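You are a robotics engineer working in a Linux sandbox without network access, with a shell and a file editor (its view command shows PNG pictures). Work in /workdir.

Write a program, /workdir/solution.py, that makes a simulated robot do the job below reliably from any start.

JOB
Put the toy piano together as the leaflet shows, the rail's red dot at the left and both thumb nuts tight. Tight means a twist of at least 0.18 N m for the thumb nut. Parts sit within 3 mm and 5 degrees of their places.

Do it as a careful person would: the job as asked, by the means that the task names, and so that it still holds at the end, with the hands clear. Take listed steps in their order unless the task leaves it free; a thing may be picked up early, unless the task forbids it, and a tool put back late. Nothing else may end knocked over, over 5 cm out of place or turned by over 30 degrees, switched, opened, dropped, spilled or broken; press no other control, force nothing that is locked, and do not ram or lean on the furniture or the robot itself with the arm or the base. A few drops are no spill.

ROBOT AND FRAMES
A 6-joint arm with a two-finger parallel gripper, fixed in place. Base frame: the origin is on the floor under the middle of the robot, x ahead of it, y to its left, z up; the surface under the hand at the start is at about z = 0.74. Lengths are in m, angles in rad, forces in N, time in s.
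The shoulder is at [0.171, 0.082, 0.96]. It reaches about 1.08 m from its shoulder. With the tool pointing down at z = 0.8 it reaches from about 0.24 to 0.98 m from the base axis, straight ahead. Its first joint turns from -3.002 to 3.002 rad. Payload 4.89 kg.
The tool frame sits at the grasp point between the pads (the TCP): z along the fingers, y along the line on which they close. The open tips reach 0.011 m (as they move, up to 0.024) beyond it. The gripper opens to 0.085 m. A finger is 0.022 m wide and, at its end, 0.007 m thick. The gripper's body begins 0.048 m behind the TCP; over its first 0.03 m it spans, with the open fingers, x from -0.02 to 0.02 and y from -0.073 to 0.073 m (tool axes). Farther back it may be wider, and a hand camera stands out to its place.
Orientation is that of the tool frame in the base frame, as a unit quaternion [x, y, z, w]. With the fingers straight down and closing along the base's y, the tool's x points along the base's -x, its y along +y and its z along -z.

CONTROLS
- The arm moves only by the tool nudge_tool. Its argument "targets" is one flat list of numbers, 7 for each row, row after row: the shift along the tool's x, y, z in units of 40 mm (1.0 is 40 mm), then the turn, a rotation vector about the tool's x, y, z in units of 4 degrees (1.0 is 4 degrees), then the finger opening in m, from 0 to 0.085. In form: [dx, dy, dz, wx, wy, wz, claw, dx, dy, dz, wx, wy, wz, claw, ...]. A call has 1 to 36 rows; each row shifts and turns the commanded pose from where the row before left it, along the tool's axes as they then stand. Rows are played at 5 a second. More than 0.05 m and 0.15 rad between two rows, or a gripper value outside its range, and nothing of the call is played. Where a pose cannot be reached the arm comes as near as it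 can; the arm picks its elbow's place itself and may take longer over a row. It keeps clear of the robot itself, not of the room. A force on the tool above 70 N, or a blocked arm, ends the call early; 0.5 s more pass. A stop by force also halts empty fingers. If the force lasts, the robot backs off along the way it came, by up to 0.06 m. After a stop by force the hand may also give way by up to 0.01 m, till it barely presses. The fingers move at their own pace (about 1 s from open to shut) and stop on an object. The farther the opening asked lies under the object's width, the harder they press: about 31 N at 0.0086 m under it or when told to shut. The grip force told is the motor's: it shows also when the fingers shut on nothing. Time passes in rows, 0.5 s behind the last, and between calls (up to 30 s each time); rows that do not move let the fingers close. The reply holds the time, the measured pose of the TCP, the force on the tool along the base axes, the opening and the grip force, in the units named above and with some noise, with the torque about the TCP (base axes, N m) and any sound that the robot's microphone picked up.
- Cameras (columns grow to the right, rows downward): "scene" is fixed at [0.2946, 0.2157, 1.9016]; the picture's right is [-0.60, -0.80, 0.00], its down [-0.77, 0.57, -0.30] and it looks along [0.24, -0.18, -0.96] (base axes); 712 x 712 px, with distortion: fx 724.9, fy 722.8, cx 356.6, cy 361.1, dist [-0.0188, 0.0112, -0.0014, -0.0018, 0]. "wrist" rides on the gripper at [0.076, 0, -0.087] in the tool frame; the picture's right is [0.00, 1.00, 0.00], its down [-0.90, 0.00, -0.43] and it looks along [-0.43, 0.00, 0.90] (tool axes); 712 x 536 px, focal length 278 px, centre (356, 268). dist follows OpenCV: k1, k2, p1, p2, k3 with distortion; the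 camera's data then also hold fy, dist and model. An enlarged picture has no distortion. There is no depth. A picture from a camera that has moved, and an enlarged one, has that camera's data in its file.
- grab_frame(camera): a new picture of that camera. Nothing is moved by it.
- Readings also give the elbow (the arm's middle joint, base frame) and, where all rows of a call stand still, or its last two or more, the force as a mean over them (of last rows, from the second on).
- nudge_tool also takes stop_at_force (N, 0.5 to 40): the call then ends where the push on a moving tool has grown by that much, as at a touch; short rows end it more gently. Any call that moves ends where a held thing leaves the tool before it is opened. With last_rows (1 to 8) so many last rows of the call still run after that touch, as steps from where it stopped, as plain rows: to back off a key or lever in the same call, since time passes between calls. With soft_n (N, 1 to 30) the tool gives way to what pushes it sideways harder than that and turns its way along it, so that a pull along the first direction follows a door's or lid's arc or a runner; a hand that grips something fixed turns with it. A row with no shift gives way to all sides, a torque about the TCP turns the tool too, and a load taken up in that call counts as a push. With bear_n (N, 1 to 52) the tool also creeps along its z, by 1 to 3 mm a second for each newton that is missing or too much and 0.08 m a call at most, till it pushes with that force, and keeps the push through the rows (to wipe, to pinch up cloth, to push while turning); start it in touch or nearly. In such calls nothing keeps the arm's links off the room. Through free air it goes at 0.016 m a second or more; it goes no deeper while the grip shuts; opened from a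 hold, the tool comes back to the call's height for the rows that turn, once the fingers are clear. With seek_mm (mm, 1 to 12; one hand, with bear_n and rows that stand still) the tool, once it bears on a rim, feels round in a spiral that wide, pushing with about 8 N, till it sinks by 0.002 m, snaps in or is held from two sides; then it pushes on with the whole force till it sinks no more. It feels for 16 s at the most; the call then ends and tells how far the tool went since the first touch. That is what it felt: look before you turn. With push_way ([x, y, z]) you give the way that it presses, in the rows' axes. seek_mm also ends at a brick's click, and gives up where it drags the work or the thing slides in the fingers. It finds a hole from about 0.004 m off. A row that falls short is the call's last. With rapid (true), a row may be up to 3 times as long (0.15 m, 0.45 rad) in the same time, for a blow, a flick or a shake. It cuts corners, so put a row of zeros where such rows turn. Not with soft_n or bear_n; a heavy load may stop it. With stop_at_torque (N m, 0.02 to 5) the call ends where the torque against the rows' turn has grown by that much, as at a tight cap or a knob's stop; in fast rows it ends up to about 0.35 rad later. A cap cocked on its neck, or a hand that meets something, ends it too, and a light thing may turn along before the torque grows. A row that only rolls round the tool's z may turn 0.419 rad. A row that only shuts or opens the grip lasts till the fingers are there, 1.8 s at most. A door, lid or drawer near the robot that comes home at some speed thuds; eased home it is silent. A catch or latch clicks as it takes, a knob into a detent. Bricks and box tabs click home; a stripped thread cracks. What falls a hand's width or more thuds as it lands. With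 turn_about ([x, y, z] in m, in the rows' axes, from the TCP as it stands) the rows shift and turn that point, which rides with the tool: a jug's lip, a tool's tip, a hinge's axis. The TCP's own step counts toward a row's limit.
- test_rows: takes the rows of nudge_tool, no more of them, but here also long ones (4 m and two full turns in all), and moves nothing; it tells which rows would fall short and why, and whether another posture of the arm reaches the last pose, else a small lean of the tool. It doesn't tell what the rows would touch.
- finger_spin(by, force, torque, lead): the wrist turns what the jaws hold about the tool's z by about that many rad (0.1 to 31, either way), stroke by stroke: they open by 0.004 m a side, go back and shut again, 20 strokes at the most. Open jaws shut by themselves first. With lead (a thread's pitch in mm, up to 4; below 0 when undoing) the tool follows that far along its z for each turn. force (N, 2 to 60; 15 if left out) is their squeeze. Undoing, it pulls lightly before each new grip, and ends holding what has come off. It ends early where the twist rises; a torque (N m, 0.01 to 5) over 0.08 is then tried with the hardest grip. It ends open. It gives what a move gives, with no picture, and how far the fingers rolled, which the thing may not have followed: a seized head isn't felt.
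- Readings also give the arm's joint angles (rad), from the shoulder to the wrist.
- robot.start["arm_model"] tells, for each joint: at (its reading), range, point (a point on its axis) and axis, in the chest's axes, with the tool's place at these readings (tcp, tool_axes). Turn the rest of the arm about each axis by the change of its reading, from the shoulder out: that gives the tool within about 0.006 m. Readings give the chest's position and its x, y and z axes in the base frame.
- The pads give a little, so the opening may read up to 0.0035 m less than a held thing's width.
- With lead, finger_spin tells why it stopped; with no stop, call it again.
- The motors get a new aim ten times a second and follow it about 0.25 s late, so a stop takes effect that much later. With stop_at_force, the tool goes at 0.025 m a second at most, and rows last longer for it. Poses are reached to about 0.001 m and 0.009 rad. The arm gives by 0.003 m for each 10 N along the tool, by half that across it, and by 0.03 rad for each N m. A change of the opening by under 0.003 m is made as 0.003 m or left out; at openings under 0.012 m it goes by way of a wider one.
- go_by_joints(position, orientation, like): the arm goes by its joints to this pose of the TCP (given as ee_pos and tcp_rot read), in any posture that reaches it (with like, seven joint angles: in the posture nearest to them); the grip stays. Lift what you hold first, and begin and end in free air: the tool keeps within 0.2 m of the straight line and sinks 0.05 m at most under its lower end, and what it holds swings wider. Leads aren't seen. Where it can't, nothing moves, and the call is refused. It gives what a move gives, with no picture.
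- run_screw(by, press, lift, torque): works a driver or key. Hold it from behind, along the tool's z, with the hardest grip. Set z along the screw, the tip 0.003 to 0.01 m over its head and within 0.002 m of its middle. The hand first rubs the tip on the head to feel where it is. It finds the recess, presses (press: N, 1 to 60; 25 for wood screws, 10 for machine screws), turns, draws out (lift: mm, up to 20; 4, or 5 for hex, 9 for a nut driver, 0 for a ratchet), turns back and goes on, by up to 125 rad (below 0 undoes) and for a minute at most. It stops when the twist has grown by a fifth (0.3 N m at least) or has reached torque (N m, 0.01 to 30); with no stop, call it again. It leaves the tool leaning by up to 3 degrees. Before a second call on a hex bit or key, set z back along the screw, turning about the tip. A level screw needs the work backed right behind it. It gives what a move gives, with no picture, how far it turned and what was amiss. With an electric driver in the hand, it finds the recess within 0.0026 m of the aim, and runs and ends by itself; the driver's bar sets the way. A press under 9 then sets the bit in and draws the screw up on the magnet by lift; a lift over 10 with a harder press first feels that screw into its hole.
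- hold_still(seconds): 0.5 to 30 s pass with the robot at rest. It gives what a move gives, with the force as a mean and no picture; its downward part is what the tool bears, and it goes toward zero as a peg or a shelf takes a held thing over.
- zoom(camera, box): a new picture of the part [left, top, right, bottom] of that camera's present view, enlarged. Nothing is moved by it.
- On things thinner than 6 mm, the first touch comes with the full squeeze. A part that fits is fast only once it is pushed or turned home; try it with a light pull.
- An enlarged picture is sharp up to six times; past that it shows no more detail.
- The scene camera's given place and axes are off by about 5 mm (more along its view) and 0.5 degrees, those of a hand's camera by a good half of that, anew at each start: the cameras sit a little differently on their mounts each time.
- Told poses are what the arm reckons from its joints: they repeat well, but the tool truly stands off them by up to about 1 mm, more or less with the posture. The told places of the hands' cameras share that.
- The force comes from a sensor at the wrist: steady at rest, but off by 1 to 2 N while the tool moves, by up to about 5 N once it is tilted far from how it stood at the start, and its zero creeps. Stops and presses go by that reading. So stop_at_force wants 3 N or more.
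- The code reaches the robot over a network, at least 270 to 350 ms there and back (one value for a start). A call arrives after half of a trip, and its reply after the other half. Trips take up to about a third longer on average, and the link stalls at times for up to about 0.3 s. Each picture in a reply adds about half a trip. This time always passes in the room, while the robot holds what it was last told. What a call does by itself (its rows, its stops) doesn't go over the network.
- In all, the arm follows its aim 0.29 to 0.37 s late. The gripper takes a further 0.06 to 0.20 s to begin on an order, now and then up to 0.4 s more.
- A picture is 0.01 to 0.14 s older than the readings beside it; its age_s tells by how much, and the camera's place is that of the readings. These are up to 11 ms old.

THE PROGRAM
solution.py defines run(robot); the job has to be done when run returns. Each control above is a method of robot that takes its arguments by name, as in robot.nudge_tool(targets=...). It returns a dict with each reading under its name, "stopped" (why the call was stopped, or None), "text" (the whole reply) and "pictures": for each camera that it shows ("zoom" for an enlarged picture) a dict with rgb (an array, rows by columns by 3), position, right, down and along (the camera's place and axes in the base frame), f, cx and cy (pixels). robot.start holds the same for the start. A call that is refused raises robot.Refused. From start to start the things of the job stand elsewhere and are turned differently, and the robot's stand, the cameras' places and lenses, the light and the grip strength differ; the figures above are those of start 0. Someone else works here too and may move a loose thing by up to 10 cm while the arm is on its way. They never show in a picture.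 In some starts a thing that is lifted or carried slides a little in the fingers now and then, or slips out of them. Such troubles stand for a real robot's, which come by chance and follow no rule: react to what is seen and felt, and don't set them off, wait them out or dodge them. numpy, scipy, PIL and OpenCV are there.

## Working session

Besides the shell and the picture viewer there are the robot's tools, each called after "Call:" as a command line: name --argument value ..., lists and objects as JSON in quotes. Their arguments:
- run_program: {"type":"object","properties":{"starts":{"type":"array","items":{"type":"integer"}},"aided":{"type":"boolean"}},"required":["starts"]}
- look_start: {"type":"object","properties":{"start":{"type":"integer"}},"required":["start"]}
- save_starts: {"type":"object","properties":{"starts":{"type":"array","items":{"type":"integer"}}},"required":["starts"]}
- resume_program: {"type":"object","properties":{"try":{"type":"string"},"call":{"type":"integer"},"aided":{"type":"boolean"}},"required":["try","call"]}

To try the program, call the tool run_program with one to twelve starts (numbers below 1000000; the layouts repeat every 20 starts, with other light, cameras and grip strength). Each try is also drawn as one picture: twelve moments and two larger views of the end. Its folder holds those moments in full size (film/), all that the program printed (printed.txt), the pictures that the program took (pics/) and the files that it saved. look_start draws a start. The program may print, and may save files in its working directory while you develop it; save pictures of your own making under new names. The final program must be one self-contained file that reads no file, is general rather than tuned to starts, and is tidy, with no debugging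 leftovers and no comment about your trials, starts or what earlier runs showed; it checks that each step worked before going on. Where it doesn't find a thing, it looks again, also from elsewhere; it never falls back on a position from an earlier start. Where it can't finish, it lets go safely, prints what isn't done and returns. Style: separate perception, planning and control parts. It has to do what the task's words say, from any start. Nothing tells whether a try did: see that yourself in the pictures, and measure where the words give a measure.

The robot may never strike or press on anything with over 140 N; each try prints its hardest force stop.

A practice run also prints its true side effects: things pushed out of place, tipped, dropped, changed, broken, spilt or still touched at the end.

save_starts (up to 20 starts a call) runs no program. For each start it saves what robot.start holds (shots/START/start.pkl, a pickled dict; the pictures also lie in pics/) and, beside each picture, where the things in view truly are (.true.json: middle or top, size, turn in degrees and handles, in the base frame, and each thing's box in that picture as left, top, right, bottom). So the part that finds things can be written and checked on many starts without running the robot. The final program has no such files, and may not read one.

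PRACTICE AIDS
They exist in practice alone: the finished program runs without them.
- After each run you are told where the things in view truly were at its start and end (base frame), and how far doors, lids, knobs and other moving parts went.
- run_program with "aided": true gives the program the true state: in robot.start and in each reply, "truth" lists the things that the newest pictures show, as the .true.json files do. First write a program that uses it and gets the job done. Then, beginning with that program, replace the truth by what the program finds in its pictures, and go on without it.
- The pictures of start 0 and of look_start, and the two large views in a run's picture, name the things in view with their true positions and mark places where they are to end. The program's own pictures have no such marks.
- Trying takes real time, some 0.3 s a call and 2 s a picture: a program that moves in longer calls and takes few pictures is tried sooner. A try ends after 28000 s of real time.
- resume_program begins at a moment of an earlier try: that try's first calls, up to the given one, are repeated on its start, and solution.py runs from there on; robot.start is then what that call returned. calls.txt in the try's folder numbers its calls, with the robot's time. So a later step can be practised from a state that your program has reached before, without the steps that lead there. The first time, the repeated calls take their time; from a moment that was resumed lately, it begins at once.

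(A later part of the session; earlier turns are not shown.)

```bash
cd /workdir/dev; cat src/b_models.py src/c1_fitting.py
```

```text
# =============================================================================
# Models of the kit and of the hand.
# Kit axes: x to the player's right, y away from the player, z up.
# =============================================================================

KEY_PITCH = 23.5
WHITE_XS = [(k - 3.5) * KEY_PITCH for k in range(8)]
SHARP_XS = [k * KEY_PITCH for k in (-3, -2, 0, 1, 2)]
PIN_ROW = 13.0        # y of the pins under the keys' tails, and of the studs
FELT_TOP = 16.0
CHEEK_TOP = 34.0
RAIL_TOP = 47.8
STUD_X = 107.0
STUD_TOP = 60.0
LID_TOP = 128.0
SLOT_Y = 73.8
MAT_THICKNESS = 9.0
TABLE_HEIGHT = 740.0


def hole(x, y, radius, z, normal):
    return prism(ring(x, y, radius), [z], 2), normal


def white_key(left_notch, right_notch):
    """The origin is the lower end of the hole through the tail."""
    height, half, tail, front, back = 16.8, 11.25, 5.65, -108.2, 12.15
    if left_notch or right_notch:
        solids = [box((-half, half), (front, -65.05), (0, height)),
                  box((-tail if left_notch else -half, tail if right_notch else half), (-65.05, back), (0, height))]
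    else:
        solids = [box((-half, half), (front, back), (0, height))]
    holes = [(0, height, Z), (0, 0, -Z), (-89, 0, -Z)]
    return Shape(solids, [hole(0, y, 2.25, z, normal) for y, z, normal in holes],
                 [((0, y, z), (0, y - 7, z), normal, 1) for y, z, normal in holes]
                 + [((0, -89, height), (0, -96, height), Z, -1)])


def sharp_key():
    sides = (-5.4, 5.4)
    raised = prism([(-63.4, 0), (-15, 0), (-15, 27.8), (-61.4, 27.8), (-63.4, 24.2)], sides, 0)
    return Shape([raised, box(sides, (-15, 11.9), (0, 16.8))],
                 [hole(0, 0, 2.5, 16.8, Z), hole(0, 0, 2.5, 0, -Z), hole(0, -51, 2.5, 0, -Z)], spacing=1.8)


def key_rail():
    holes = [hole(x, 0, 3.6, z, normal) for x in (-STUD_X, STUD_X) for z, normal in ((13.8, Z), (0, -Z))]
    dots = [hole(x, 0, 9.2, 13.8, Z) for x in WHITE_XS]
    warm_to_cool = [((warm + 6.5, 0, 13.8), (cool + 6.5, 0, 13.8), Z, 1)
                    for warm in WHITE_XS[1:3] for cool in WHITE_XS[5:7]]
    return Shape([box((-118.9, 118.9), (-12.9, 12.9), (0, 13.8))], holes + dots, warm_to_cool, by_hue=True)


def thumb_nut():
    """A twelve-sided knob, its flats square to x and y, on a round boss."""
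    return Shape([prism(ring(0, 0, 13.05, 12), (4.5, 15.8), 2), prism(ring(0, 0, 8, 16), (0, 4.5), 2)],
                 [hole(0, 0, 3.25, 15.8, Z), hole(0, 0, 3.25, 0, -Z)], spacing=1.6)


def music_rest():
    half = [(55, 0), (55, 62.2), (40, 71.2), (15, 76.1)]
    sheet = prism([(-48, 18), (48, 18), (48, 60), (-48, 60)], [-3], 1)
    red_notes = [((x, -3, 23.3), (x / 2, -3, 22), -Y, 1) for x in (-36.3, 35.7)]
    return Shape([prism(half + [(-x, z) for x, z in half], (-3, 3), 1)], [(sheet, -Y)], red_notes)


def piano_case():
    inner, outer, cheek = 95.5, 118.5, 33.7
    solids = [box((-inner, inner), (26.4, 52.5), (0, cheek)),
              box((-inner, inner), (-104, -96.8), (0, 20.8)),
              box((-inner, inner), (-96.8, 26.4), (0, FELT_TOP)),
              box((-outer, outer), (52.5, 100.9), (0, 122.7)),
              box((-122.5, 122.5), (48.2, 103.4), (122.7, 127.5))]
    for side in (-1, 1):
        wall = [(3.3, 127.5), (10.3, 127.5), (10.3, 140.1), (5.2, 140.1), (3.3, 137.2)]
        solids += [box((side * inner, side * outer), (-104, 52.5), (0, cheek)),
                   prism([(SLOT_Y + side * y, z) for y, z in wall], (-61.2, 61.2), 0),
                   box((side * 55.8, side * 61.2), (SLOT_Y - 3.3, SLOT_Y + 3.3), (127.5, 137.2)),
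                   prism(ring(side * STUD_X, PIN_ROW, 3, 12), (cheek, STUD_TOP), 2)]
    shape = Shape(solids, spacing=3.0)
    shape.keep(shape.points[:, 2] > 3)
    return shape


def case_pins():
    rows = [(WHITE_XS + SHARP_XS, PIN_ROW, 32.3), (WHITE_XS, -76, 28.2), (SHARP_XS, -38, 32.3)]
    return Shape([box((x - 1.8, x + 1.8), (y - 1.8, y + 1.8), (FELT_TOP, top)) for xs, y, top in rows for x in xs])


SHAPES = {
    "right-notched key": white_key(False, True),
    "twin-notched key": white_key(True, True),
    "left-notched key": white_key(True, False),
    "plain key": white_key(False, False),
    "sharp key": sharp_key(),
    "rail": key_rail(),
    "thumb nut": thumb_nut(),
    "music rest": music_rest(),
    "stand": Shape([box((-61.3, 61.3), (-10.3, 10.3), (0, 11.5))]),
    "mat": Shape([box((-460, 460), (-120, 120), (-MAT_THICKNESS, 0))], spacing=8.0),
    "table": Shape([box((-900, 900), (-700, 700), (-60, -MAT_THICKNESS))], spacing=200.0),
    "leaflet": Shape([prism([(0, -9), (190, 280), (300, -9)], (-80, 620), 0)], spacing=30.0),
    "case": piano_case(),
    "pins": case_pins(),
}

FULL_OPENING = 85.0
CAMERA_MOUNT = shift(76.4, 0, -86.9) @ turn(Y, -25.537) @ turn(Z, 90)
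CAMERA_FOCAL, CAMERA_CENTRE = 278.0, np.array([356.0, 268.0])


def tip_reach(opening):
    """How far the fingertips stand beyond the TCP."""
    return np.sqrt(57.2 ** 2 - (opening / 2 - 5.7) ** 2) - 33.2


@functools.lru_cache(maxsize=None)
def hand_shape(opening, with_camera):
    """Fingers, links, palm and camera in the tool's axes, for an opening in whole mm."""
    tip, face = tip_reach(opening), opening / 2
    pivot = np.array([face + 7.8, tip - 44])
    knuckle = np.array([np.interp(opening, (0, 22, 60, 85), values)
                        for values in ((54.5, 58.2, 61.5, 60.6), (-63, -68.6, -79, -87.1))])

    def link(start, end, radius, half_width):
        return prism(np.vstack([ring(*start, radius, 8), ring(*end, radius, 8)]), (-half_width, half_width), 0)

    finger = [box((-11, 11), (face, face + 7), (tip - 38, tip)),
              prism([(face + 7, tip - 6.5), (face + 10, tip - 6.5), (face + 13.5, tip - 11), (face + 13.5, tip - 44),
                     (face + 7, tip - 44)], (-8, 8), 0),
              link(pivot, pivot + (16.8, -6.3), 7.8, 13.5),
              link(pivot + (16.8, -6.3), knuckle, 7.8, 13.5),
              link(pivot, (13.5, -77.2), 6.8, 19.5),
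              link(knuckle, (31, -84), 9, 7)]
    palm = [(7, 15, -47.5), (19.5, 21, -55.5), (19.5, 42, -80), (19.5, 38, -100)]
    body = [np.vstack([box((-x, x), (-y, y), [z]) for x, y, z in palm]),
            prism(ring(0, 0, 40, 12), (-100, -290), 2),
            box((-55, -30), (-22, 22), (-122, -80))]
    camera = [prism([(88, -80), (97, -106), (73, -117), (63, -91)], (-14, 14), 1),
              prism([(70, -100), (75, -113), (37, -129), (37, -113)], (-8, 8), 1)]
    return Shape(finger + [corners * (1, -1, 1) for corners in finger] + body + camera * with_camera, spacing=4.0)


class Body:
    """A shape at a pose in the robot's base frame."""

    def __init__(self, kind, where, shape=None):
        self.kind, self.shape = kind, shape or SHAPES[kind]
        self.pose = pose(where[:3, 3], nearest_rotation(where[:3, :3]))
        self.worth = 0.0

    @property
    def middle(self):
        return carry(self.pose, self.shape.middle)

    @property
    def corners(self):
        return carry(self.pose, self.shape.corners)

    def distance(self, points):
        return self.shape.distance(carry(inverse(self.pose), points))

    def hides(self, eye, points, margin):
        back = inverse(self.pose)
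        return self.shape.hides(carry(back, eye), carry(back, points), margin)


def hand_at(tool, opening, with_camera=True):
    return Body("hand", tool, hand_shape(round(opening), with_camera))


# =============================================================================
# Perception: fitting the models' edges to pictures from the hand's camera.
# =============================================================================

class Lens:
    """How the true camera stands off the told one, and the gains for red, green and blue that undo its colour cast."""

    def __init__(self):
        self.offset, self.gains = np.eye(4), np.ones(3, np.float32)


class View:
    """One picture, with the camera's pose and the hand that took it."""

    def __init__(self, picture, opening, lens):
        self.rgb, self.lens = picture["rgb"], lens
        axes = nearest_rotation(np.c_[picture["right"], picture["down"], picture["along"]])
        self.told = pose(1000 * np.array(picture["position"]), axes)
        self.focal, self.centre = picture["f"], np.array([picture["cx"], picture["cy"]]) - 0.5
        self.tool = self.told @ inverse(CAMERA_MOUNT)
        self.hand = hand_at(self.tool, opening, with_camera=False)

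    @property
    def pose(self):
        return self.told @ self.lens.offset

    @property
    def eye(self):
        return self.pose[:3, 3]

    def project(self, points):
        local = carry(inverse(self.pose), points)
        return local[..., :2] / np.maximum(local[..., 2:], 1) * self.focal + self.centre

    def pixel_size(self, point):
        return max(10, (point - self.eye) @ self.pose[:3, 2]) / self.focal

    def frames(self, points):
        """Whether the points lie inside the picture."""
        pixels = self.project(points)
        return ((pixels > 3) & (pixels < np.array(self.rgb.shape[1::-1]) - 4)).all(axis=-1)

    def shows(self, points, obstacles=()):
        """Whether the points lie inside the picture and behind neither the hand nor an obstacle."""
        shown = self.frames(points)
        for body, margin in [(self.hand, 0.4)] + [(body, 0.3) for body in obstacles]:
            if shown.any():
                shown[shown] = ~body.hides(self.eye, points[shown], margin)
        return shown

    def colours(self, points, blur=0.6):
        """RGB at a 2-d array of points, smoothed over blur pixels."""
        pixels = np.clip(self.project(points), 0, np.array(self.rgb.shape[1::-1]) - 1).astype(np.float32)
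        margin = int(3 * blur) + 2
        low = np.maximum(pixels.min(axis=(0, 1)).astype(int) - margin, 0)
        high = pixels.max(axis=(0, 1)).astype(int) + margin
        patch = cv2.GaussianBlur(self.rgb[low[1]:high[1], low[0]:high[0]].astype(np.float32), (0, 0), blur)
        return cv2.remap(patch, pixels - low.astype(np.float32), None, cv2.INTER_LINEAR) * self.lens.gains


class Trace:
    """How sharply a picture changes across each visible edge point of a body, within reach on either side."""

    STEPS = 16

    def __init__(self, body, view, others, reach):
        shape, axes = body.shape, body.pose[:3, :3]
        points, along = carry(body.pose, shape.points), shape.along @ axes.T
        normals, sight = shape.normals @ axes.T, unit(points - view.eye)
        across = np.cross(sight, along)
        facing, crease = np.einsum("nij,nj->ni", normals, -sight), (normals[:, 0] * normals[:, 1]).sum(axis=1)
        blunt = (crease > 0.8) & (crease < 0.999) & (facing.min(axis=1) > 0)
        seen = (facing.max(axis=1) > 0.15) & ~blunt & (np.linalg.norm(across, axis=1) > 0.2)
        if seen.any():
            seen[seen] = view.shows(points[seen], others)
        if seen.any():
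            seen[seen] = ~body.hides(view.eye, points[seen] + 0.2 * normals[seen].sum(axis=1), 0.05)
        self.view, self.seen = view, seen
        self.points, self.across = points[seen], unit(across[seen])
        self.pixel = view.pixel_size(np.mean(self.points, axis=0) if seen.any() else body.middle)
        self.stride = max(reach / self.STEPS, self.pixel / 2)
        self.offsets = self.stride * np.arange(-self.STEPS, self.STEPS + 1)
        self.strength, self.weights = np.zeros((seen.sum(), len(self.offsets))), np.ones(seen.sum())
        if seen.any():
            self.measure(along[seen])
            self.weigh()

    def weigh(self):
        """Points on edges that run in a rare direction count for more."""
        flat = unit(self.across @ self.view.pose[:3, :2])
        samples = unit(ring(0, 0, 1, 36)[:18])
        likeness = (flat @ samples.T) ** 16
        crowd = (likeness @ likeness.sum(axis=0)) / likeness.sum(axis=1)
        self.weights = 1 / (crowd + 8)
        self.weights /= self.weights.mean()

    def measure(self, along):
        width = max(self.stride, self.pixel)
        half = round(width / self.stride)
        offsets = self.stride * np.arange(-self.STEPS - 4 * half, self.STEPS + 4 * half + 1)
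        line = self.points[:, None] + offsets[:, None] * self.across[:, None]
        lines = np.vstack([line + k * max(0.6, width) * along[:, None] for k in (-1, 0, 1)])
        colours = self.view.colours(lines, 0.6 * width / self.pixel).reshape(3, *line.shape).mean(axis=0)
        change = np.linalg.norm(colours[:, 2 * half:] - colours[:, :-2 * half], axis=2)
        beside = np.minimum(change[:, 6 * half:], change[:, :-6 * half])
        ridge = np.maximum(0, change[:, 3 * half:-3 * half] - beside)
        contrast = ridge / (colours[:, 4 * half:-4 * half].mean(axis=2) + 60)
        tallest = cv2.dilate(contrast, np.ones((1, 6 * half + 1)))
        self.strength = (contrast / (tallest + 1e-6)) ** 2 * tallest / (tallest + 0.06)

    def leverage(self, frame):
        """How far each point moves across its edge for a step, in the frame's axes."""
        arms = np.radians(np.cross(self.points - frame[:3, 3], self.across))
        return np.hstack([self.across @ frame[:3, :3], arms @ frame[:3, :3]])

    def at(self, moves):
        """The strength that each point (last axis) meets when it is moved."""
        column = np.rint(moves / self.stride).astype(int) + self.STEPS
        inside = (column >= 0) & (column <= 2 * self.STEPS)
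        return self.strength[np.arange(len(self.points)), np.clip(column, 0, 2 * self.STEPS)] * inside * self.weights

    def pull(self, moves, width):
        """Where the edges within about width (in strides) draw the moved points, and how firmly."""
        weights = self.strength * np.exp(-0.5 * ((self.offsets - moves[:, None]) / (width * self.stride)) ** 2)
        total = weights.sum(axis=1)
        firmness = self.weights * weights.max(axis=1, initial=0) ** 2 / (2 * self.stride + 0.3) ** 2
        return weights @ self.offsets / (total + 1e-9), firmness


def best_step(traces, levers, spread, reach):
    """The step that lays the most points on edges, by a random search that closes in."""
    random = np.random.default_rng(0)
    count = max(1, sum(len(lever) for lever in levers))
    information = sum(lever.T @ lever for lever in levers) / count / (reach / 2.5) ** 2 + np.diag(spread ** -2.0)
    mean, covariance = np.zeros(len(spread)), np.linalg.inv(information)
    for size in (1500, 500, 300, 200):
        steps = np.vstack([mean, random.multivariate_normal(mean, covariance, size)])
        score = sum(trace.at(steps @ lever.T).sum(axis=1) for trace, lever in zip(traces, levers)) / count
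        best = steps[np.argsort(0.004 * ((steps / spread) ** 2).sum(axis=1) - score)[:12]]
        mean, covariance = best[0], 0.6 * np.cov(best.T) + 0.1 * covariance
    return mean


def settled_step(traces, levers, spread, start, wanted):
    """The least-squares step near start; what the pictures leave open stays near the step wanted."""
    for width in (3, 2.5, 2, 2, 1.5, 1.5, 1.5):
        matrix, vector = np.diag(spread ** -2.0), wanted / spread ** 2
        for trace, lever in zip(traces, levers):
            goal, firmness = trace.pull(lever @ start, width)
            matrix, vector = matrix + lever.T * firmness @ lever, vector + lever.T * firmness @ goal
        start = np.linalg.solve(matrix, vector)
    return start


def fit(body, views, others, spread, reach, frame=None):
    """The body, moved to where its edges lie in the views.

    spread is how far it may be off along and about the axes of frame; reach is how far to look for edges.
    """
    frame = pose(body.middle) if frame is None else frame
    spread, moved, searching = np.array(spread, float), np.eye(4), True
    while True:
        guess = Body(body.kind, frame @ moved @ inverse(frame) @ body.pose, body.shape)
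        traces = [Trace(guess, view, others, reach) for view in views]
        levers = [trace.leverage(frame @ moved) for trace in traces]
        start = best_step(traces, levers, spread, reach) if searching else np.zeros(6)
        moved = moved @ step(settled_step(traces, levers, spread, start, difference(moved, np.eye(4))))
        if not searching and reach < max(2.0, 8 * min(trace.pixel for trace in traces)):
            return Body(body.kind, frame @ moved @ inverse(frame) @ body.pose, body.shape)
        reach, searching = reach / 2.5, reach > 12 and searching


def support(body, views, others):
    """The mean edge strength along the body's visible edges, and the share of its edge points that were seen."""
    traces = [Trace(body, view, others, 3.0) for view in views]
    middle = slice(Trace.STEPS - 1, Trace.STEPS + 2)
    strengths = np.concatenate([trace.weights * trace.strength[:, middle].max(axis=1) for trace in traces])
    return strengths.sum() / (len(strengths) + 5), np.any([trace.seen for trace in traces], axis=0).mean()


def spots_agree(body, views, others):
    """From -1 to 1: how well the body's visible spots show in the views."""
    votes = []
    for view, (poor, rich, normal, sign) in itertools.product(views, body.shape.spots):
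        points = carry(body.pose, [poor, rich])
        if body.pose[:3, :3] @ normal @ unit(view.eye - points[0]) > 0.25 and view.shows(points, others).all():
            red, _, blue = view.colours(points[None], max(0.4, 0.6 / view.pixel_size(points[0])))[0].T
            if body.shape.by_hue:
                blue = 255 * blue / (red + blue + 1)
            votes.append(sign * np.clip(6 * (blue[1] - blue[0]) / (blue[1] + 20) - 1, -1, 1))
    return np.mean(votes) if votes else 0.0


def merit(body, views, others):
    """How well the views bear out that the body lies just there: about 0.7 if so, under 0.4 if not."""
    strength, share = support(body, views, others)
    return strength * min(1, share / 0.15) + 0.08 * spots_agree(body, views, others)


def search(body, views, others, spread, frame, tries=10):
    """The best of several fits from scattered guesses. The nearer of two like fits wins."""
    random, spread = np.random.default_rng(0), np.array(spread, float)

    def attempt(start, scale, reach):
        guess = Body(body.kind, frame @ step(start) @ inverse(frame) @ body.pose, body.shape)
        found = fit(guess, views, others, scale * spread, reach, frame @ step(start))
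        moved = difference(frame, found.pose @ inverse(body.pose) @ frame)
        found.worth = merit(found, views, others)
        return found.worth - 0.006 * ((moved / spread) ** 2).sum() - 0.03 * (scale > 0.2), moved, found

    score = operator.itemgetter(0)
    best = max([attempt(np.zeros(6), 0.2, 3)]
               + [attempt(k / tries * spread * random.normal(size=6), 1, 8) for k in range(tries)], key=score)
    best = max([best] + [attempt(best[1] + 0.3 * spread * random.normal(size=6), 0.5, 5) for _ in range(tries // 2)],
               key=score)
    return best[2]


def calibrate(case, views, lens):
    """Fits the case's pose and the lens together, from views with the camera turned different ways."""
    case = fit(case, views, (), (12, 12, 6, 0.1, 0.1, 4), 30)
    spread = np.array([10, 10, 10, 0.05, 0.05, 3, 4, 4, 6, 0.6, 0.6, 0.6])
    for reach in (24, 18, 14, 10, 7, 5, 3, 3):
        frame = pose(case.middle)
        traces = [Trace(case, view, (), reach) for view in views]
        levers = [np.hstack([trace.leverage(frame), -trace.leverage(trace.view.pose)]) for trace in traces]
        upright = np.r_[0, 0, 0, np.degrees(np.cross(case.pose[:3, 2], Z))]
        change = settled_step(traces, levers, spread, np.zeros(12), np.r_[upright, difference(lens.offset, np.eye(4))])
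        case = Body("case", frame @ step(change[:6]) @ inverse(frame) @ case.pose)
        lens.offset = lens.offset @ step(change[6:])
    return case
```

```bash
cd /workdir/dev; cat src/c2_finding.py
```

```text
# =============================================================================
# Perception: finding the case, the mat and the loose parts.
# =============================================================================

class Chart:
    """A level grid of cells in some frame, on which pictures are laid as if seen from straight above."""

    def __init__(self, frame, xs, ys, cell):
        self.frame, self.cell = frame, cell
        x, y = np.meshgrid(np.arange(*xs, cell), np.arange(*ys, cell))
        self.grid = np.dstack([x, y, np.zeros_like(x)]).astype(float)
        self.points = carry(frame, self.grid)

    def covers(self, point):
        return np.linalg.norm((self.points - point)[..., :2], axis=2).min() < self.cell

    def paint(self, views, height, obstacles=(), look=np.float32):
        """What look makes of the colours at that height, mostly from the steepest views, and where they are known."""
        points = self.points + np.multiply.outer(height, Z)
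        sparse = points[::3, ::3]
        total, weights = np.zeros((1, 1, 1)), np.zeros(points.shape[:2])
        for view in views:
            shown = view.shows(sparse.reshape(-1, 3), obstacles).reshape(sparse.shape[:2])
            steep = unit(view.eye - sparse)[..., 2].clip(0) ** 10
            weight = cv2.resize(cv2.erode(steep * shown, np.ones((3, 3))), weights.shape[::-1])
            blur = max(0.5, 0.5 * self.cell / view.pixel_size(sparse[shown].mean(axis=0))) if shown.any() else 1
            total = total + weight[..., None] * look(view.colours(points, blur))
            weights += weight
        return (total / (weights[..., None] + 1e-12)).astype(np.float32), weights > 1e-5

    def uncovered(self, bodies):
        """The cells over which none of the bodies stands."""
        free = np.ones(self.points.shape[:2], bool)
        for body in bodies:
            near = np.linalg.norm(self.points - body.middle, axis=2) < body.shape.radius + 80
            free[near] &= ~stands_over(body, self.points[near])
        return free

    def peaks(self, scores, headings, length, width, count):
        """The poses of the count best scores, no two of them within one bar."""
        found = []
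        while len(found) < count and scores.max() > 0:
            cell = np.unravel_index(scores.argmax(), scores.shape)
            place = pose(self.grid[cell]) @ turn(Z, headings[cell])
            found.append(self.frame @ place)
            scores[(np.abs(carry(inverse(place), self.grid))[..., :2] < (0.7 * length, width / 2 + 8)).all(axis=2)] = 0
        return found

    def outlines(self, layer_at, lying, count):
        """The count best places for a part that lies so about the origin, by the edges round its top faces.

        For a height over the part's foot, layer_at gives the two parts of the edge field and where the hue is right.
        """
        points, along = carry(lying.pose, lying.shape.points), lying.shape.along @ lying.pose[:3, :3].T
        on_top = (lying.shape.normals @ lying.pose[2, :3]).max(axis=1) > 0.99
        heights, reach = np.rint(points[:, 2] - points[:, 2].min()), int(lying.shape.radius / self.cell) + 1

        def gathered(channel, offsets, weights):
            total = 0
            for height in np.unique(heights[on_top]):
                level, kernel = on_top & (heights == height), np.zeros((2 * reach + 1, 2 * reach + 1), np.float32)
                cells = np.rint(offsets[level, 1::-1] / self.cell).astype(int) + reach
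                np.add.at(kernel, tuple(cells.T), weights[level])
                total = total + cv2.filter2D(layer_at(height)[channel], -1, kernel)
            return total

        best, headings = np.zeros((2, *self.points.shape[:2]))
        for angle in range(0, 360, 5):
            rim, across = carry(turn(Z, angle), points), -(carry(turn(Z, angle), along) @ (1, 1j, 0)) ** 2
            score = gathered(0, rim, across.real) + gathered(1, rim, across.imag)
            score *= gathered(2, 0.7 * rim, np.abs(across))
            headings[score > best] = angle
            best = np.maximum(best, score)
        return self.peaks(best, headings, 2 * lying.shape.radius, 0, count)

    def bars(self, feature, known, length, width, count):
        """The count best places for a bar in which feature stands out on all sides."""
        size = int(np.hypot(*feature.shape))
        long, wide, rim = (2 * round(mm / self.cell / 2) + 1 for mm in (length - 4, width - 3, 3))
        along, aside = (round((mm / 2 + 5) / self.cell) for mm in (length, width))
        filled = np.where(known, feature, np.median(feature[known])).astype(np.float32)
        best, headings = np.zeros(feature.shape, np.float32), np.zeros(feature.shape)
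        for angle in np.arange(0, 180, np.clip(450 / length, 2, 6) if length > width else 45):
            matrix = cv2.getRotationMatrix2D((feature.shape[1] / 2, feature.shape[0] / 2), angle, 1)
            matrix[:, 2] += (size - feature.shape[1]) / 2, (size - feature.shape[0]) / 2
            turned = cv2.warpAffine(filled, matrix, (size, size), borderMode=cv2.BORDER_REPLICATE)
            flank, end = cv2.blur(turned, (long, rim)), cv2.blur(turned, (rim, wide))
            around = np.array([np.roll(flank, aside, 0), np.roll(flank, -aside, 0),
                               np.roll(end, along, 1), np.roll(end, -along, 1)])
            contrast = cv2.blur(turned, (long, wide)) - (around.max(axis=0) + around.mean(axis=0)) / 2
            contrast = cv2.warpAffine(contrast, matrix, feature.shape[::-1], flags=cv2.WARP_INVERSE_MAP) * known
            headings[contrast > best] = angle
            best = np.maximum(best, contrast)
        return self.peaks(best, headings, length, width, count)


def tones(colours):
    """The logarithms of red, green and blue."""
    return np.moveaxis(np.log(colours + 12), -1, 0)


def edge_field(colours):
    """At each cell, the way across its edge as a complex number of twice that angle, of size 1 if it is distinct."""
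    shades = np.log(colours + 40)
    slopes = cv2.Scharr(shades, -1, 1, 0) + 1j * cv2.Scharr(shades, -1, 0, 1)
    edges = (slopes ** 2).sum(axis=2) / 32 ** 2
    size = np.abs(edges)
    crest = np.clip(size / (cv2.dilate(size, np.ones((3, 3))) + 1e-12) * 2 - 0.4, 0, 1)
    return edges / (size + 0.03 ** 2) * crest


def find_case(views):
    """The case, found by its green bed between red walls, or None."""
    chart = Chart(shift(z=TABLE_HEIGHT + MAT_THICKNESS), (-200, 1100), (-1000, 900), 3.0)
    colours, known = chart.paint(views, 25)
    red, green, _ = tones(colours)
    bed = np.clip(green - red, -0.6, 0.4)
    guesses = [Body("case", place @ turn(Z, angle) @ shift(y=35))
               for place in chart.bars(bed, known, 191, 123, 2) for angle in (0, 180)]
    fitted = [fit(guess, views, (), (12, 12, 3, 0.05, 0.05, 4), 24) for guess in guesses]
    best = max(fitted, key=lambda case: merit(case, views, ()), default=None)
    return best if best and merit(best, views, ()) > 0.5 else None


def relocate(piano, views):
    """The piano after a shove: it is fitted where its cheeks and its lid cover the most red."""
    tops = np.vstack([box((-114, -100, 100, 114), range(-100, 1, 20), [CHEEK_TOP]),
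                      box(range(-116, 117, 29), (52, 99), [LID_TOP])])
    shoves = itertools.product(range(-120, 121, 8), range(-120, 121, 8), range(-30, 31, 5))
    poses = np.array([piano.pose @ shift(x, y) @ turn(Z, angle) for x, y, angle in shoves])
    points = np.array([carry(where, tops) for where in poses])
    redness = sum(np.clip(blend(1, -1, 0)(*tones(view.colours(points))), 0, 0.8) * view.frames(points)
                  for view in views)
    guesses = [Body("case", where, piano.shape) for where in poses[np.argsort(-redness.mean(axis=1))[:6]]]
    return max((fit(guess, views, (), (8, 8, 0.3, 0.02, 0.02, 3), 16) for guess in guesses),
               key=lambda found: merit(found, views, ()))


MAT_TINT = np.array([0.91, 1.0, 0.9])


def tints(colours):
    """Red, green and blue as shares of green."""
    return (colours + 1) / (colours[..., 1:2] + 1)


def balance(lens, views, case):
    """Sets the lens's gains so that the mat, right and left of the case, has its own grey-green tint."""
    colours, known = Chart(case.pose, (-400, 400), (-90, 90), 4.0).paint(views, 0, [case])
    if known.any():
        lens.gains *= MAT_TINT / np.median(tints(colours[known]), axis=0)


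def find_mat(views, case):
    """The mat that the case stands on, or None."""
    chart = Chart(case.pose, (-640, 640), (-320, 280), 4.0)
    colours, known = chart.paint(views, 0, [case])
    likeness = np.clip(1.3 - np.linalg.norm(tints(colours) - MAT_TINT, axis=2) / 0.15, 0, 1)
    likeness = np.where(known, likeness, stands_over(case, chart.points))
    size = (SHAPES["mat"].high - SHAPES["mat"].low)[:2] / chart.cell
    cover = cv2.blur(likeness, tuple(size.astype(int)), borderType=cv2.BORDER_CONSTANT)
    guess = Body("mat", pose(chart.points.reshape(-1, 3)[cover.argmax()], case.pose[:3, :3]))
    mat = fit(guess, views, [case], (10, 10, 0.3, 0.02, 0.02, 2), 24)
    return mat if cover.max() > 0.5 and stands_over(mat, case.middle) else None


SURE, LIKELY = 0.7, 0.5
WHITE_KEYS = ("right-notched key", "twin-notched key", "left-notched key", "plain key")


class Family:
    """Parts that look alike from afar.

    How many there are, the worth that leaves no doubt, which tones they may have, the ways they can lie,
    and the bars that they show as: (height, length, width, feature).
    """

    def __init__(self, kinds, count, sure, hue, lies, bars):
        self.kinds, self.count, self.sure, self.hue, self.lies, self.bars = kinds, count, sure, hue, lies, bars


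def mottle(red, green, blue):
    return np.minimum(1, 3 * sum(np.hypot(*np.gradient(hue)) for hue in (red - blue, green - blue, red - green)))


def darkness(red, green, blue):
    return np.clip(np.median(green) - green, 0, 1.2)


def warmth(red, green, blue):
    """How much warmer than the cool parts of the chart, whatever the colour cast."""
    return sum(np.clip((hue - np.percentile(hue, 20)) / full, 0, 1)
               for hue, full in ((red - green, 0.15), (red - blue, 0.4)))


def local_warmth(red, green, blue):
    return sum(np.clip((hue - cv2.blur(hue, (41, 41))) / full, -1, 1)
               for hue, full in ((red - green, 0.07), (red - blue, 0.18)))


def blend(*shares):
    """The feature that is a weighted sum of the three tones."""
    return lambda *colour: np.tensordot(shares, colour, 1)


def is_ivory(red, green, blue):
    return (green > 4.6) & (abs(red - green - 0.04) < 0.1) & (abs(green - blue - 0.07) < 0.13)


def is_black(red, green, blue):
    return (green < 4.6) & (abs(red - green - 0.08) < 0.22)


def is_brass(red, green, blue):
    return (green - blue > 0.55) & (red - green < 0.7)


def is_wood(red, green, blue):
    return (green > 4.4) & (abs(red - green - 0.1) < 0.2)


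RAIL_LIES = [shift(x=x) @ turn(X, roll) for x in range(-36, 37, 12) for roll in (0, 90)]
KEY_LIES = [turn(Z, 90) @ turn(Y, roll) for roll in (0, 90, -90)]
NUT_LIES = [np.eye(4), turn(Z, 15), turn(X, 180)] + [turn(Z, way) @ turn(X, tilt)
                                                     for tilt in (30, 60, 90) for way in range(0, 180, 30)]
FAMILIES = [
    Family(("rail",), 1, 0.75, is_wood, RAIL_LIES, [(12, 240, 27, mottle), (12, 238, 24, blend(1, 0, 1))]),
    Family(WHITE_KEYS, 8, 0.8, is_ivory, KEY_LIES, [(16, 120, 19, blend(0, 0, 1))]),
    Family(("sharp key",), 5, 0.65, is_black, KEY_LIES,
           [(14, 75, 13, darkness), (12, 76, 21, darkness), (6, 72, 28, darkness)]),
    Family(("thumb nut",), 2, 0.7, is_brass, NUT_LIES, [(12, 23, 23, blend(1, 0, -2))]),
    Family(("music rest",), 1, 0.65, is_wood, [np.eye(4), turn(X, 90)],
           [(12, 122, 21, warmth), (40, 118, 36, warmth), (12, 122, 21, local_warmth),
            (73, 90, 6, blend(1, 0, 0)), (4, 110, 72, blend(1, 0, 0))]),
]


def family_of(kind):
    return next(family for family in FAMILIES if kind in family.kinds)


def laid_down(body, mat):
    """The body, raised or lowered and tilted till it rests on the mat, on the table or across the mat's edge."""
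    poses = [pose(body.middle) @ step((0, 0, 0, *tilt, 0)) @ pose(-body.middle) @ body.pose
             for angle in np.arange(-12, 12.1, 1.5) for tilt in angle * long_axis(body)[[1, 0]][None] * (1, -1)]
    lifts = []
    for where in poses:
        points = carry(inverse(mat.pose) @ where, body.shape.points)
        over = ((points > mat.shape.low) & (points < mat.shape.high))[:, :2].all(axis=1)
        lifts.append((np.where(over, 0, -MAT_THICKNESS) - points[:, 2]).max())
    best = np.argmin(lifts)
    return Body(body.kind, shift(z=lifts[best]) @ poses[best], body.shape)


def long_axis(body):
    """The level direction in which the body is longest."""
    return np.r_[np.linalg.svd((body.corners - body.middle)[:, :2])[2][0], 0]


def lying_frame(body):
    """Level axes at the body's middle, x along its length."""
    return pose(body.middle) @ turn(Z, heading(long_axis(body)))


def best_views(point, views, others, count):
    """The views that show the point largest."""
    shown = [view for view in views if view.shows(point[None], others)[0]]
    return sorted(shown, key=lambda view: view.pixel_size(point) / unit(view.eye - point)[2] ** 1.5)[:count]


def with_stand(body):
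    """The stand that an upright music rest is in, as a list."""
    upright = body.kind == "music rest" and body.pose[2, 2] > 0.9
    return [Body("stand", body.pose)] if upright else []


def variants(body):
    """Every part of the body's family, each way round, that would fill the same box."""
    flips = [np.eye(4), turn(X, 180), turn(Y, 180), turn(Z, 180)]
    centred = body.pose @ pose(body.shape.middle)
    return [Body(kind, centred @ flip @ pose(-SHAPES[kind].middle))
            for kind in family_of(body.kind).kinds for flip in flips]


def agree(one, other, tolerance):
    """Whether two bodies are the same part in the same pose, within tolerance in mm and degrees."""
    return one.kind == other.kind and np.abs(difference(one.pose, other.pose)).max() < tolerance


class Witness:
    """Tells from some views which loose part lies at a place and how, among other things on or beside the mat."""

    def __init__(self, views, others, mat):
        self.views, self.others, self.mat = views, others, mat

    def worth(self, body):
        """The merit, less where the part lies oddly or sinks into something, or isn't as dark as a sharp key is.

        Of the music rest's two like faces, the one toward the player counts as its front.
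        """
        solid = [other for other in self.others if (body.kind, other.kind) != ("music rest", "stand")]
        depth = -clearance(body, [self.mat, Body("table", self.mat.pose), *solid], 0)
        value = merit(body, self.views, self.others + with_stand(body)) + 0.04 * (body.pose[2, 2] > 0.9)
        value -= 0.12 * (body.kind == "music rest" and body.pose[:3, 1] @ self.mat.pose[:3, 1] < -0.5)
        if body.kind == "sharp key" and len(self.views) > 1:
            inside = carry(body.pose, [[(0, y, z) for y in range(-55, 10, 5)] for z in (3, 9, 14)])
            shades = [np.median(view.colours(inside)[..., 1], axis=1).min() / np.percentile(view.rgb[..., 1], 75)
                      for view in self.views]
            value -= 0.6 * max(0, min(shades) - 0.25)
        return value - 0.06 * np.clip(depth - 2, 0, 5)

    def best_guess(self, guesses, spread, reach, belief=None):
        """The guess that is borne out best once it is fitted. In doubt, one that agrees with the belief wins."""
        def fitted(guess, scale):
            body = fit(guess, self.views, self.others + with_stand(guess), scale * np.array(spread), scale * reach,
                       lying_frame(guess))
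            body.worth = self.worth(body)
            return body

        def score(body):
            return body.worth + 0.04 * (belief is not None and agree(body, belief, 25))

        def best_variant(body):
            return max([body] + [fitted(rival, 0.6) for rival in variants(body) if body.worth > 0.38], key=score)

        best = best_variant(max((fitted(guess, 1) for guess in guesses), key=score))
        if len(self.views) > 1 and 0.38 < best.worth < family_of(best.kind).sure:
            leaning = self.freely_fitted(best)
            if leaning.worth > max(0.62, best.worth + 0.06):
                return best_variant(leaning)
        return best

    def freely_fitted(self, body):
        """The part, fitted with leave to lean any way."""
        frame = lying_frame(body)
        corners = carry(inverse(frame), body.corners)
        arms = [np.linalg.norm(np.cross(corners, axis), axis=1).max() for axis in (X, Y, Z)]
        found = search(body, self.views, self.others, np.r_[3, 3, 3, np.degrees(5 / np.array(arms))], frame, 14)
        found.worth = self.worth(found)
        return found

    def identify(self, kinds, lies, place):
        """Which of the kinds lies at a bar's place, and how."""
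        guesses = [laid_down(Body(kind, place @ turn(Z, angle) @ lie @ pose(-SHAPES[kind].middle)), self.mat)
                   for kind, lie, angle in itertools.product(kinds, lies, (0, 180))]
        return self.best_guess(guesses, (5, 4, 0.7, 1.5, 1, 4), 10)

    def recheck(self, body):
        """The part as these views show it, or None if it isn't there."""
        found = self.best_guess(variants(body), (2, 2, 0.3, 0.5, 0.2, 2), 7, body)
        return found if found.worth > LIKELY else None


def doubtful(body):
    """Whether a loose part calls for a closer look."""
    return body.worth < family_of(body.kind).sure or body.pose[2, 2] < 0.97


def find_at_seat(seat, views, others):
    """The part on its pins or, failing that, anyhow near its seat; None if it isn't seen."""
    frame = pose(seat.middle)
    found = search(seat, views, others, (0.5, 0.5, 4, 3, 1.5, 8 if seat.kind == "thumb nut" else 0.4), frame)
    if found.worth < LIKELY:
        found = search(Body(seat.kind, raised(seat.pose, 10)), views, others, (4, 4, 7, 6, 10, 4), frame, 30)
    if seat.kind == "rail" and spots_agree(found, views, others) < 0:
        found.pose = found.pose @ turn(Z, 180)
    return found if found.worth > 0.45 else None


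def find_in_hand(held, view, others, pads):
    """The held part as the view shows it. If it isn't plainly where it was gripped, it may have slid down or turned."""
    found = search(held, [view], others, (1.5, 0.4, 1, 1, 2, 0.7), pads, 6)
    if found.worth < 0.55 or np.abs(difference(pads, found.pose @ inverse(held.pose) @ pads)).max() > 1.8:
        for slide in (0, 4, 8, 12, 16):
            lower = Body(held.kind, raised(held.pose, -slide))
            rival = search(lower, [view], others, (2, 0.4, 2, 1.2, 6, 1), pads, 8)
            found = rival if rival.worth > found.worth + 0.015 else found
    return found


def is_home(body, seat):
    angles = difference(seat.pose, body.pose)[3:] * (1, 1, seat.kind != "thumb nut")
    return np.linalg.norm(body.middle - seat.middle) < 2.6 and np.abs(angles).max() < 4


def on_stud(part, seat):
    """Whether a part is a thumb nut that sits upright on the stud of its seat."""
    off = np.abs(carry(inverse(seat.pose), part.pose[:3, 3]))
    return part.kind == seat.kind == "thumb nut" and part.pose[2, 2] > 0.97 and (off < (2.5, 2.5, 14)).all()


def by_bars(family, count, chart, views, others):
    """Places at which a part of the family may lie, going by its colour, the likeliest first."""
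    ranked = []
    for height, length, width, feature in family.bars:
        colours, known = chart.paint(views, height, [body for body in others if body.kind == "case"])
        known &= chart.uncovered(others)
        if known.any():
            ranked += enumerate(chart.bars(feature(*tones(colours)), known, length, width, count))
    return [(place, family.lies) for _, place in sorted(ranked, key=operator.itemgetter(0))]


def by_outlines(family, count, chart, views, others, mat):
    """Places at which a part of the family may lie, and how, going by its edges. Shadows don't mislead this."""
    floor = np.where(stands_over(mat, chart.points), 0, -MAT_THICKNESS)
    free = ndimage.minimum_filter(chart.uncovered(others), 3)

    def look(colours):
        tinted = family.hue(*tones(colours))
        edges = edge_field(colours) * ndimage.maximum_filter(tinted, 5)
        return cv2.GaussianBlur(np.dstack([edges.real, edges.imag, tinted]), (0, 0), 0.7)

    @functools.cache
    def layer_at(height):
        return cv2.split(chart.paint(views, floor + height, others, look)[0] * free[..., None])

    kind, ranked = family.kinds[0], []
    for lie in family.lies:
        places = chart.outlines(layer_at, Body(kind, lie @ pose(-SHAPES[kind].middle)), count)
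        ranked += enumerate((place, [lie]) for place in places)
    return [guess for _, guess in sorted(ranked, key=operator.itemgetter(0))]


def find_parts(family, count, chart, views, mat, others, believed=()):
    """Up to count parts of a family within the chart, apart from the other things, the surest first."""
    def sure():
        return [body for body in found if body.worth > SURE]

    def look_into(guesses):
        for place, lies in guesses:
            near = best_views(place[:3, 3] + 10 * Z, views, others, 3)
            if near and len(sure()) < count and not any(stands_over(body, place[:3, 3]) for body in sure()):
                found.append(Witness(near, others + sure(), mat).identify(family.kinds, lies, place))

    found = list(believed)
    if "sharp key" in family.kinds:
        look_into(by_outlines(family, count + 2, chart, views, others, mat))
    if len(sure()) < count:
        look_into(by_bars(family, count + 7, chart, views, others))
    return credible(found, others)[:count]


def credible(bodies, others):
    """Those of the bodies that can all be there among the others, the surest first."""
    kept = []
    for body in sorted(bodies, key=operator.attrgetter("worth"), reverse=True):
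        if body.worth > LIKELY and not any(overlap(body, other) for other in others + kept):
            kept.append(body)
    return kept


def stands_over(body, points):
    """Whether the points lie within the body's box, as seen from above."""
    local = carry(inverse(body.pose), points * (1, 1, 0) + body.middle * Z)
    return ((local > body.shape.low - 1) & (local < body.shape.high + 1)).all(axis=-1)


def overlap(one, other):
    """Whether two bodies can't both be there."""
    cores = carry(one.pose, [solid.corners.mean(axis=0) for solid in one.shape.solids])
    return other.distance(cores).min() < -1 or clearance(one, [other], 1) < -3
```

```bash
cd /workdir/dev; cat src/d2_grips.py | head -220; cat finalize.py
```

```text
WHITE_ORDER = [WHITE_KEYS[k] for k in (0, 1, 2, 0, 1, 1, 2, 3)]
STEPS = [
    *((f"white key {k + 1}", WHITE_ORDER[k], shift(x, PIN_ROW, FELT_TOP)) for k, x in enumerate(WHITE_XS)),
    *((f"sharp key {k + 1}", "sharp key", shift(x, PIN_ROW, FELT_TOP)) for k, x in enumerate(SHARP_XS)),
    ("rail", "rail", shift(0, PIN_ROW, CHEEK_TOP)),
    ("left thumb nut", "thumb nut", shift(-STUD_X, PIN_ROW, RAIL_TOP)),
    ("right thumb nut", "thumb nut", shift(STUD_X, PIN_ROW, RAIL_TOP)),
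    ("music rest", "music rest", shift(0, SLOT_Y, LID_TOP)),
]


class Insertion:
    """How a part goes in.

    The points that are aimed; their heights over the seat when just clear, to go for, and low enough to let go;
    the part's play; how far toward the player it is aimed, to keep a key's tail off the ledge behind it;
    the tilt with which one end goes first, to part the neighbours;
    and the lean toward the player that keeps the hand off the piano's back. The part rights itself when let go.
    """

    def __init__(self, points, entry, goal, enough, play, shy=0.0, tilt=0.0, lean=0.0):
        self.points, self.entry, self.goal = np.array(points, float), entry, goal
        self.enough, self.play, self.shy, self.tilt, self.lean = np.array(enough), play, shy, tilt, lean

    def poised(self, height, aside=np.zeros(3), dip=0):
        """The part's pose in its seat's axes: aside in units of the play, its front (dip 1) or tail (-1) the lowest."""
        tilted = turn(X, self.lean + dip * self.tilt)
        return pose(self.play * aside - self.shy * Y + (height - carry(tilted, self.points)[:, 2].min()) * Z) @ tilted


INSERTIONS = {
    **dict.fromkeys(WHITE_KEYS, Insertion([(0, 0, 0), (0, -89, 0)], 19, 12.8, (16.2, 14.6), 0.6, shy=0.6)),
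    "sharp key": Insertion([(0, 0, 0), (0, -51, 0)], 19, 11.5, 13, 0.5, shy=0.4, tilt=4.0),
    "rail": Insertion([(-STUD_X, 0, 0), (STUD_X, 0, 0)], 29, 19, 22, 0.6, shy=-0.3, lean=15.5),
    "thumb nut": Insertion([(0, 0, 0)], 15, 2, 9, 0.9),
    "music rest": Insertion([(-55, 0, 0), (55, 0, 0)], 15, 2, 5, 1.1),
}


class Bench:
    """What is known of the things on the table."""

    def __init__(self):
        self.case, self.mat, self.stand = None, None, None
        self.loose, self.seated, self.outline = [], [], SHAPES["case"]

    def add_seated(self, kind, place):
        self.seated.append((kind, place))
        self.outline = self.outline.joined(SHAPES[kind], place)

    @property
    def piano(self):
        """The case with all that is seated in it, as one body."""
        return Body("case", self.case.pose, self.outline)

    @property
    def strays(self):
        """The loose parts that lie on the piano."""
        return [part for part in self.loose if stands_over(self.case, part.middle)]

    def missing(self, family):
        known = [kind for kind, _ in self.seated] + [body.kind for body in self.loose]
        return family.count - sum(kind in family.kinds for kind in known)

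    def absent(self, besides):
        """The kinds of which not all parts are known, even with the kinds besides."""
        known = [kind for kind, _ in self.seated] + [body.kind for body in self.loose] + besides
        return set(collections.Counter(kind for _, kind, _ in STEPS) - collections.Counter(known))

    @property
    def complete(self):
        return not any(self.missing(family) > 0 for family in FAMILIES)

    def seat(self, kind, place):
        return Body(kind, self.case.pose @ place)

    def solids(self, without=()):
        """The things that can hide one another."""
        things = [self.case, *(self.seat(*seated) for seated in self.seated), *self.loose, self.stand]
        return [thing for thing in things if thing and thing not in without]

    def witness(self, views):
        return Witness(views, self.solids(), self.mat)

    def obstacles(self, without=()):
        """All that the hand has to keep clear of. The leaflet leans back from behind the mat and the parts."""
        if self.case is None:
            return []
        ground = (self.mat or self.case).pose
        corners = carry(inverse(ground), np.vstack([body.corners for body in self.solids()]))
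        foot = corners[corners[:, 0] > 0, 1].max(initial=SHAPES["mat"].high[1]) + 5
        fixed = [Body("pins", self.case.pose), Body("table", ground), Body("leaflet", ground @ shift(y=foot))]
        return self.solids(without) + fixed + [self.mat] * bool(self.mat)


class Grip:
    """The tool's pose in a part's axes while it holds the part, and the part's width between the pads.

    In a rough grip the pads don't meet flat faces, so the part may turn between them.
    """

    def __init__(self, tool, width, rough=False):
        self.tool, self.width, self.rough = tool, width, rough

    @classmethod
    def at(cls, tip, closing, approach, width):
        axes = np.c_[np.cross(closing, approach), closing, approach]
        return cls(pose(tip - approach * tip_reach(width), axes), width)


def fitting_grips(kind):
    """The grips in which a part can go to its seat, the handiest first."""
    def from_above(tips, closing, width, leans=(0,)):
        return [Grip.at(np.array(tip) + 8 * abs(np.sin(np.radians(lean))) * Z, side * closing,
                        carry(turn(closing, lean), -Z), width) for lean in leans for tip in tips for side in (-1, 1)]

    if kind in WHITE_KEYS:
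        return from_above([(0, -77, 6.5), (0, -77, 10.8), (0, -92, 10.8)], X, 22.2, (0, 12, -12))
    if kind == "sharp key":
        return from_above([(0, -30, 13), (0, -30, 20), (0, -48, 20)], X, 10.8, (0, 12, -12))
    if kind == "rail":
        return from_above([(0, 0, 6.0)], Y, 25.8, (0, 12, -12))
    if kind == "thumb nut":
        return from_above([(0, 0, 5.5)], X, 25.2)[:1]
    return [Grip.at(np.array([-side * 22, 0, 55]), side * Y, carry(turn(Y, side * lean), -Z), 6.0)
            for lean in (0, 12, -12) for side in (1, -1)]


def pinches(kind):
    """Boxes within a part whose two faces across an axis the pads can bear on: (axis, low corner, high corner)."""
    if kind in WHITE_KEYS:
        tail = SHAPES[kind].solids[-1].corners
        left, right = tail[:, 0].min(), tail[:, 0].max()
        return [(0, (-11.1, -108, 0), (11.1, -66, 16.8)), (0, (left, -52, 0), (right, 11.9, 16.8)),
                (2, (-11, -108, 0), (11, -66, 16.8)), (2, (-5.5, -66, 0), (5.5, 0, 16.8))]
    if kind == "sharp key":
        return [(0, (-5.4, -63, 0), (5.4, -15, 27.8)), (1, (-5.4, -63.4, 0), (5.4, 11.9, 16.8))]
    if kind == "rail":
        return [(axis, (-118, -12.9, 0), (118, 12.9, 13.8)) for axis in (1, 2)]
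    if kind == "thumb nut":
        return [(0, (-12.6, -3.5, 4.5), (12.6, 3.5, 15.5))]
    return [(1, (-55, -3, 5), (55, 3, 70)), (2, (-15, -3, 0), (15, 3, 76.1))]


def stances(kind):
    """The part's axes that may point up when it is set down, the most useful first."""
    return [Z, Y] if kind in WHITE_KEYS else [Z, Y, -Y] if kind == "thumb nut" else [Z, X, -X]


def alike(body):
    """The body in each pose in which it is just the same."""
    angles = range(0, 360, 30) if body.kind == "thumb nut" else [0]
    return [Body(body.kind, body.pose @ turn(Z, angle)) for angle in angles]


def turning_grips(kind, ups):
    """Grips that keep the pads off the ground whichever of the part's directions in ups points up, the best first."""
    shape, ranked = SHAPES[kind], []
    for axis, low, high in pinches(kind):
        closing, low, high = np.eye(3)[axis], np.array(low), np.array(high)
        if np.abs(ups @ closing).max() > 0.35:
            continue

        def spread_over(margin, spacing):
            counts = np.minimum(30, (high - low + 2 * margin) / spacing).astype(int) + 1
            lines = [np.linspace(a - margin, b + margin, count) for a, b, count in zip(low, high, counts)]
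            lines[axis] = [(low[axis] + high[axis]) / 2]
            return box(*lines)

        face, width = spread_over(0, 1.0), (high - low)[axis]
        area = np.prod(high - low) / width
        for angle in range(0, 360, 9):
            approach = carry(turn(closing, angle), np.roll(closing, 1))
            steepness, aside = (ups @ -approach).min(), np.cross(closing, approach)
            if steepness < 0.57:
                continue
            tips = spread_over(6, 0.7)
            dip = 11 * np.abs(ups @ aside) + (width / 2 + 7) * np.abs(ups @ closing)
            tips = tips[(tips @ ups.T - dip > (shape.corners @ ups.T).min(axis=0) + 2).all(axis=1)]
            behind, beside = ((tips @ way)[:, None] - face @ way for way in (approach, aside))
            covered = (behind > 0) & (behind < 30) & (np.abs(beside) < 11)
            share, count = covered.mean(axis=1), np.maximum(covered.sum(axis=1), 1)
            off_middle = np.linalg.norm(covered @ face / count[:, None] - shape.middle, axis=1)
            off_pad = np.abs((beside * covered).sum(axis=1)) / count
            score = np.minimum(share * area, 160) / 160 + steepness - off_middle / 150 - off_pad / 100
            score[share * area < min(30, area / 16)] = -np.inf
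            sections = np.floor((tips - shape.middle)[:, (high - low).argmax()] / 5 + 0.5)
            for section in np.unique(sections[np.isfinite(score)]):
                best = np.where(sections == section, score, -np.inf).argmax()
                ranked += [(score[best], Grip.at(tips[best], side * closing, approach, width)) for side in (1, -1)]
    return [grip for _, grip in sorted(ranked, key=operator.itemgetter(0), reverse=True)]


def rough_grips(body, yaws):
    """Grips from above that span some section of a part as it lies, square to one of the headings, the best first."""
    ranked = []
    for yaw, lean in itertools.product(yaws, (0, 15, -15, 30, -30, 45, -45)):
        frame = pose(body.middle) @ turn(Z, yaw) @ turn(Y, lean)
        points = carry(inverse(frame) @ body.pose, body.shape.points)
        for x, depth in itertools.product(np.linspace(-1, 1, 25) * body.shape.radius, (18, 13, 10, 8, 6)):
            section = points[np.abs(points[:, 0] - x) < 11]
            if len(section) < 10 or np.ptp(section[:, 0]) < min(12, 0.6 * np.ptp(points[:, 0])):
                continue
            tip, left, right = section[:, 2].max() - depth, section[:, 1].min(), section[:, 1].max()
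            if right - left - 1 < np.ptp(section[section[:, 2] > tip + 2.5, 1]) < FULL_OPENING - 8:
                for side in (1, -1):
                    grip = Grip.at(np.array([x, (left + right) / 2, tip]), side * Y, -Z, right - left)
                    ranked.append((abs(x) / body.shape.radius + abs(lean) / 50 + grip.width / 60 - depth / 12,
                                   Grip(inverse(body.pose) @ frame @ grip.tool, grip.width, rough=True)))
    return [grip for _, grip in sorted(ranked, key=operator.itemgetter(0))]


class Plan:
    """How to take a part, and where to put it down if it can't go straight to its seat."""

    def __init__(self, body, grip, tool, opening):
        self.body, self.grip, self.tool, self.opening, self.spot = body, grip, tool, opening, None

"""Writes the final solution.py: the sources without the development notes."""
import ast, glob, re, builtins
text = ''.join(open(f).read() for f in sorted(glob.glob('/workdir/dev/src/[a-f]*.py')))
lines = [l for l in text.split('\n') if not re.match(r'\s*(note|dump)\(', l)]
text = '\n'.join(lines)
tree = ast.parse(text)
assert not re.search(r'\b(note|dump|traceback|pickle|open\()\b', text), re.findall(r'.*\b(?:note|dump|traceback|pickle)\b.*', text)
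for n, l in enumerate(lines, 1):
    if len(l) > 120: print('long', n, len(l), l.strip()[:150])
    if l.rstrip() != l: print('trailing', n)
loads = [n.id for n in ast.walk(tree) if isinstance(n, ast.Name) and isinstance(n.ctx, ast.Load)] + [n.attr for n in ast.walk(tree) if isinstance(n, ast.Attribute) and isinstance(n.ctx, ast.Load)]
for n in ast.walk(tree):
    if isinstance(n, (ast.FunctionDef, ast.ClassDef)) and n.name not in loads and not n.name.startswith('__'): print('unused def', n.name)
    if isinstance(n, ast.Attribute) and isinstance(n.ctx, ast.Store) and n.attr not in loads: print('unused attr', n.attr)
    if isinstance(n, ast.FunctionDef):
        used = {m.id for m in ast.walk(n) if isinstance(m, ast.Name) and isinstance(m.ctx, ast.Load)}
        made = {m.id for m in ast.walk(n) if isinstance(m, ast.Name) and isinstance(m.ctx, ast.Store)} | {a.arg for a in n.args.args}
        for v in made - used - {'self', 'cls'}:
            if not v.startswith('_'): print('unused local', n.name, v)
for n in ast.walk(tree):
    if isinstance(n, ast.Name) and isinstance(n.ctx, ast.Store) and n.id not in loads and not n.id.startswith('_'): print('unused name', n.id)
    if isinstance(n, (ast.Import, ast.ImportFrom)):
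        for a in n.names:
            if (a.asname or a.name) not in loads: print('unused import', a.name)
made = {n.id for n in ast.walk(tree) if isinstance(n, ast.Name) and isinstance(n.ctx, ast.Store)} | {n.name for n in ast.walk(tree) if isinstance(n, (ast.FunctionDef, ast.ClassDef, ast.ExceptHandler))} | {n.arg for n in ast.walk(tree) if isinstance(n, ast.arg)} | {a.asname or a.name for n in ast.walk(tree) if isinstance(n, (ast.Import, ast.ImportFrom)) for a in n.names} | set(dir(builtins))
print('undefined', {n.id for n in ast.walk(tree) if isinstance(n, ast.Name)} - made)
open('/workdir/solution.py', 'w').write(text)
print(len(lines), 'lines')
```

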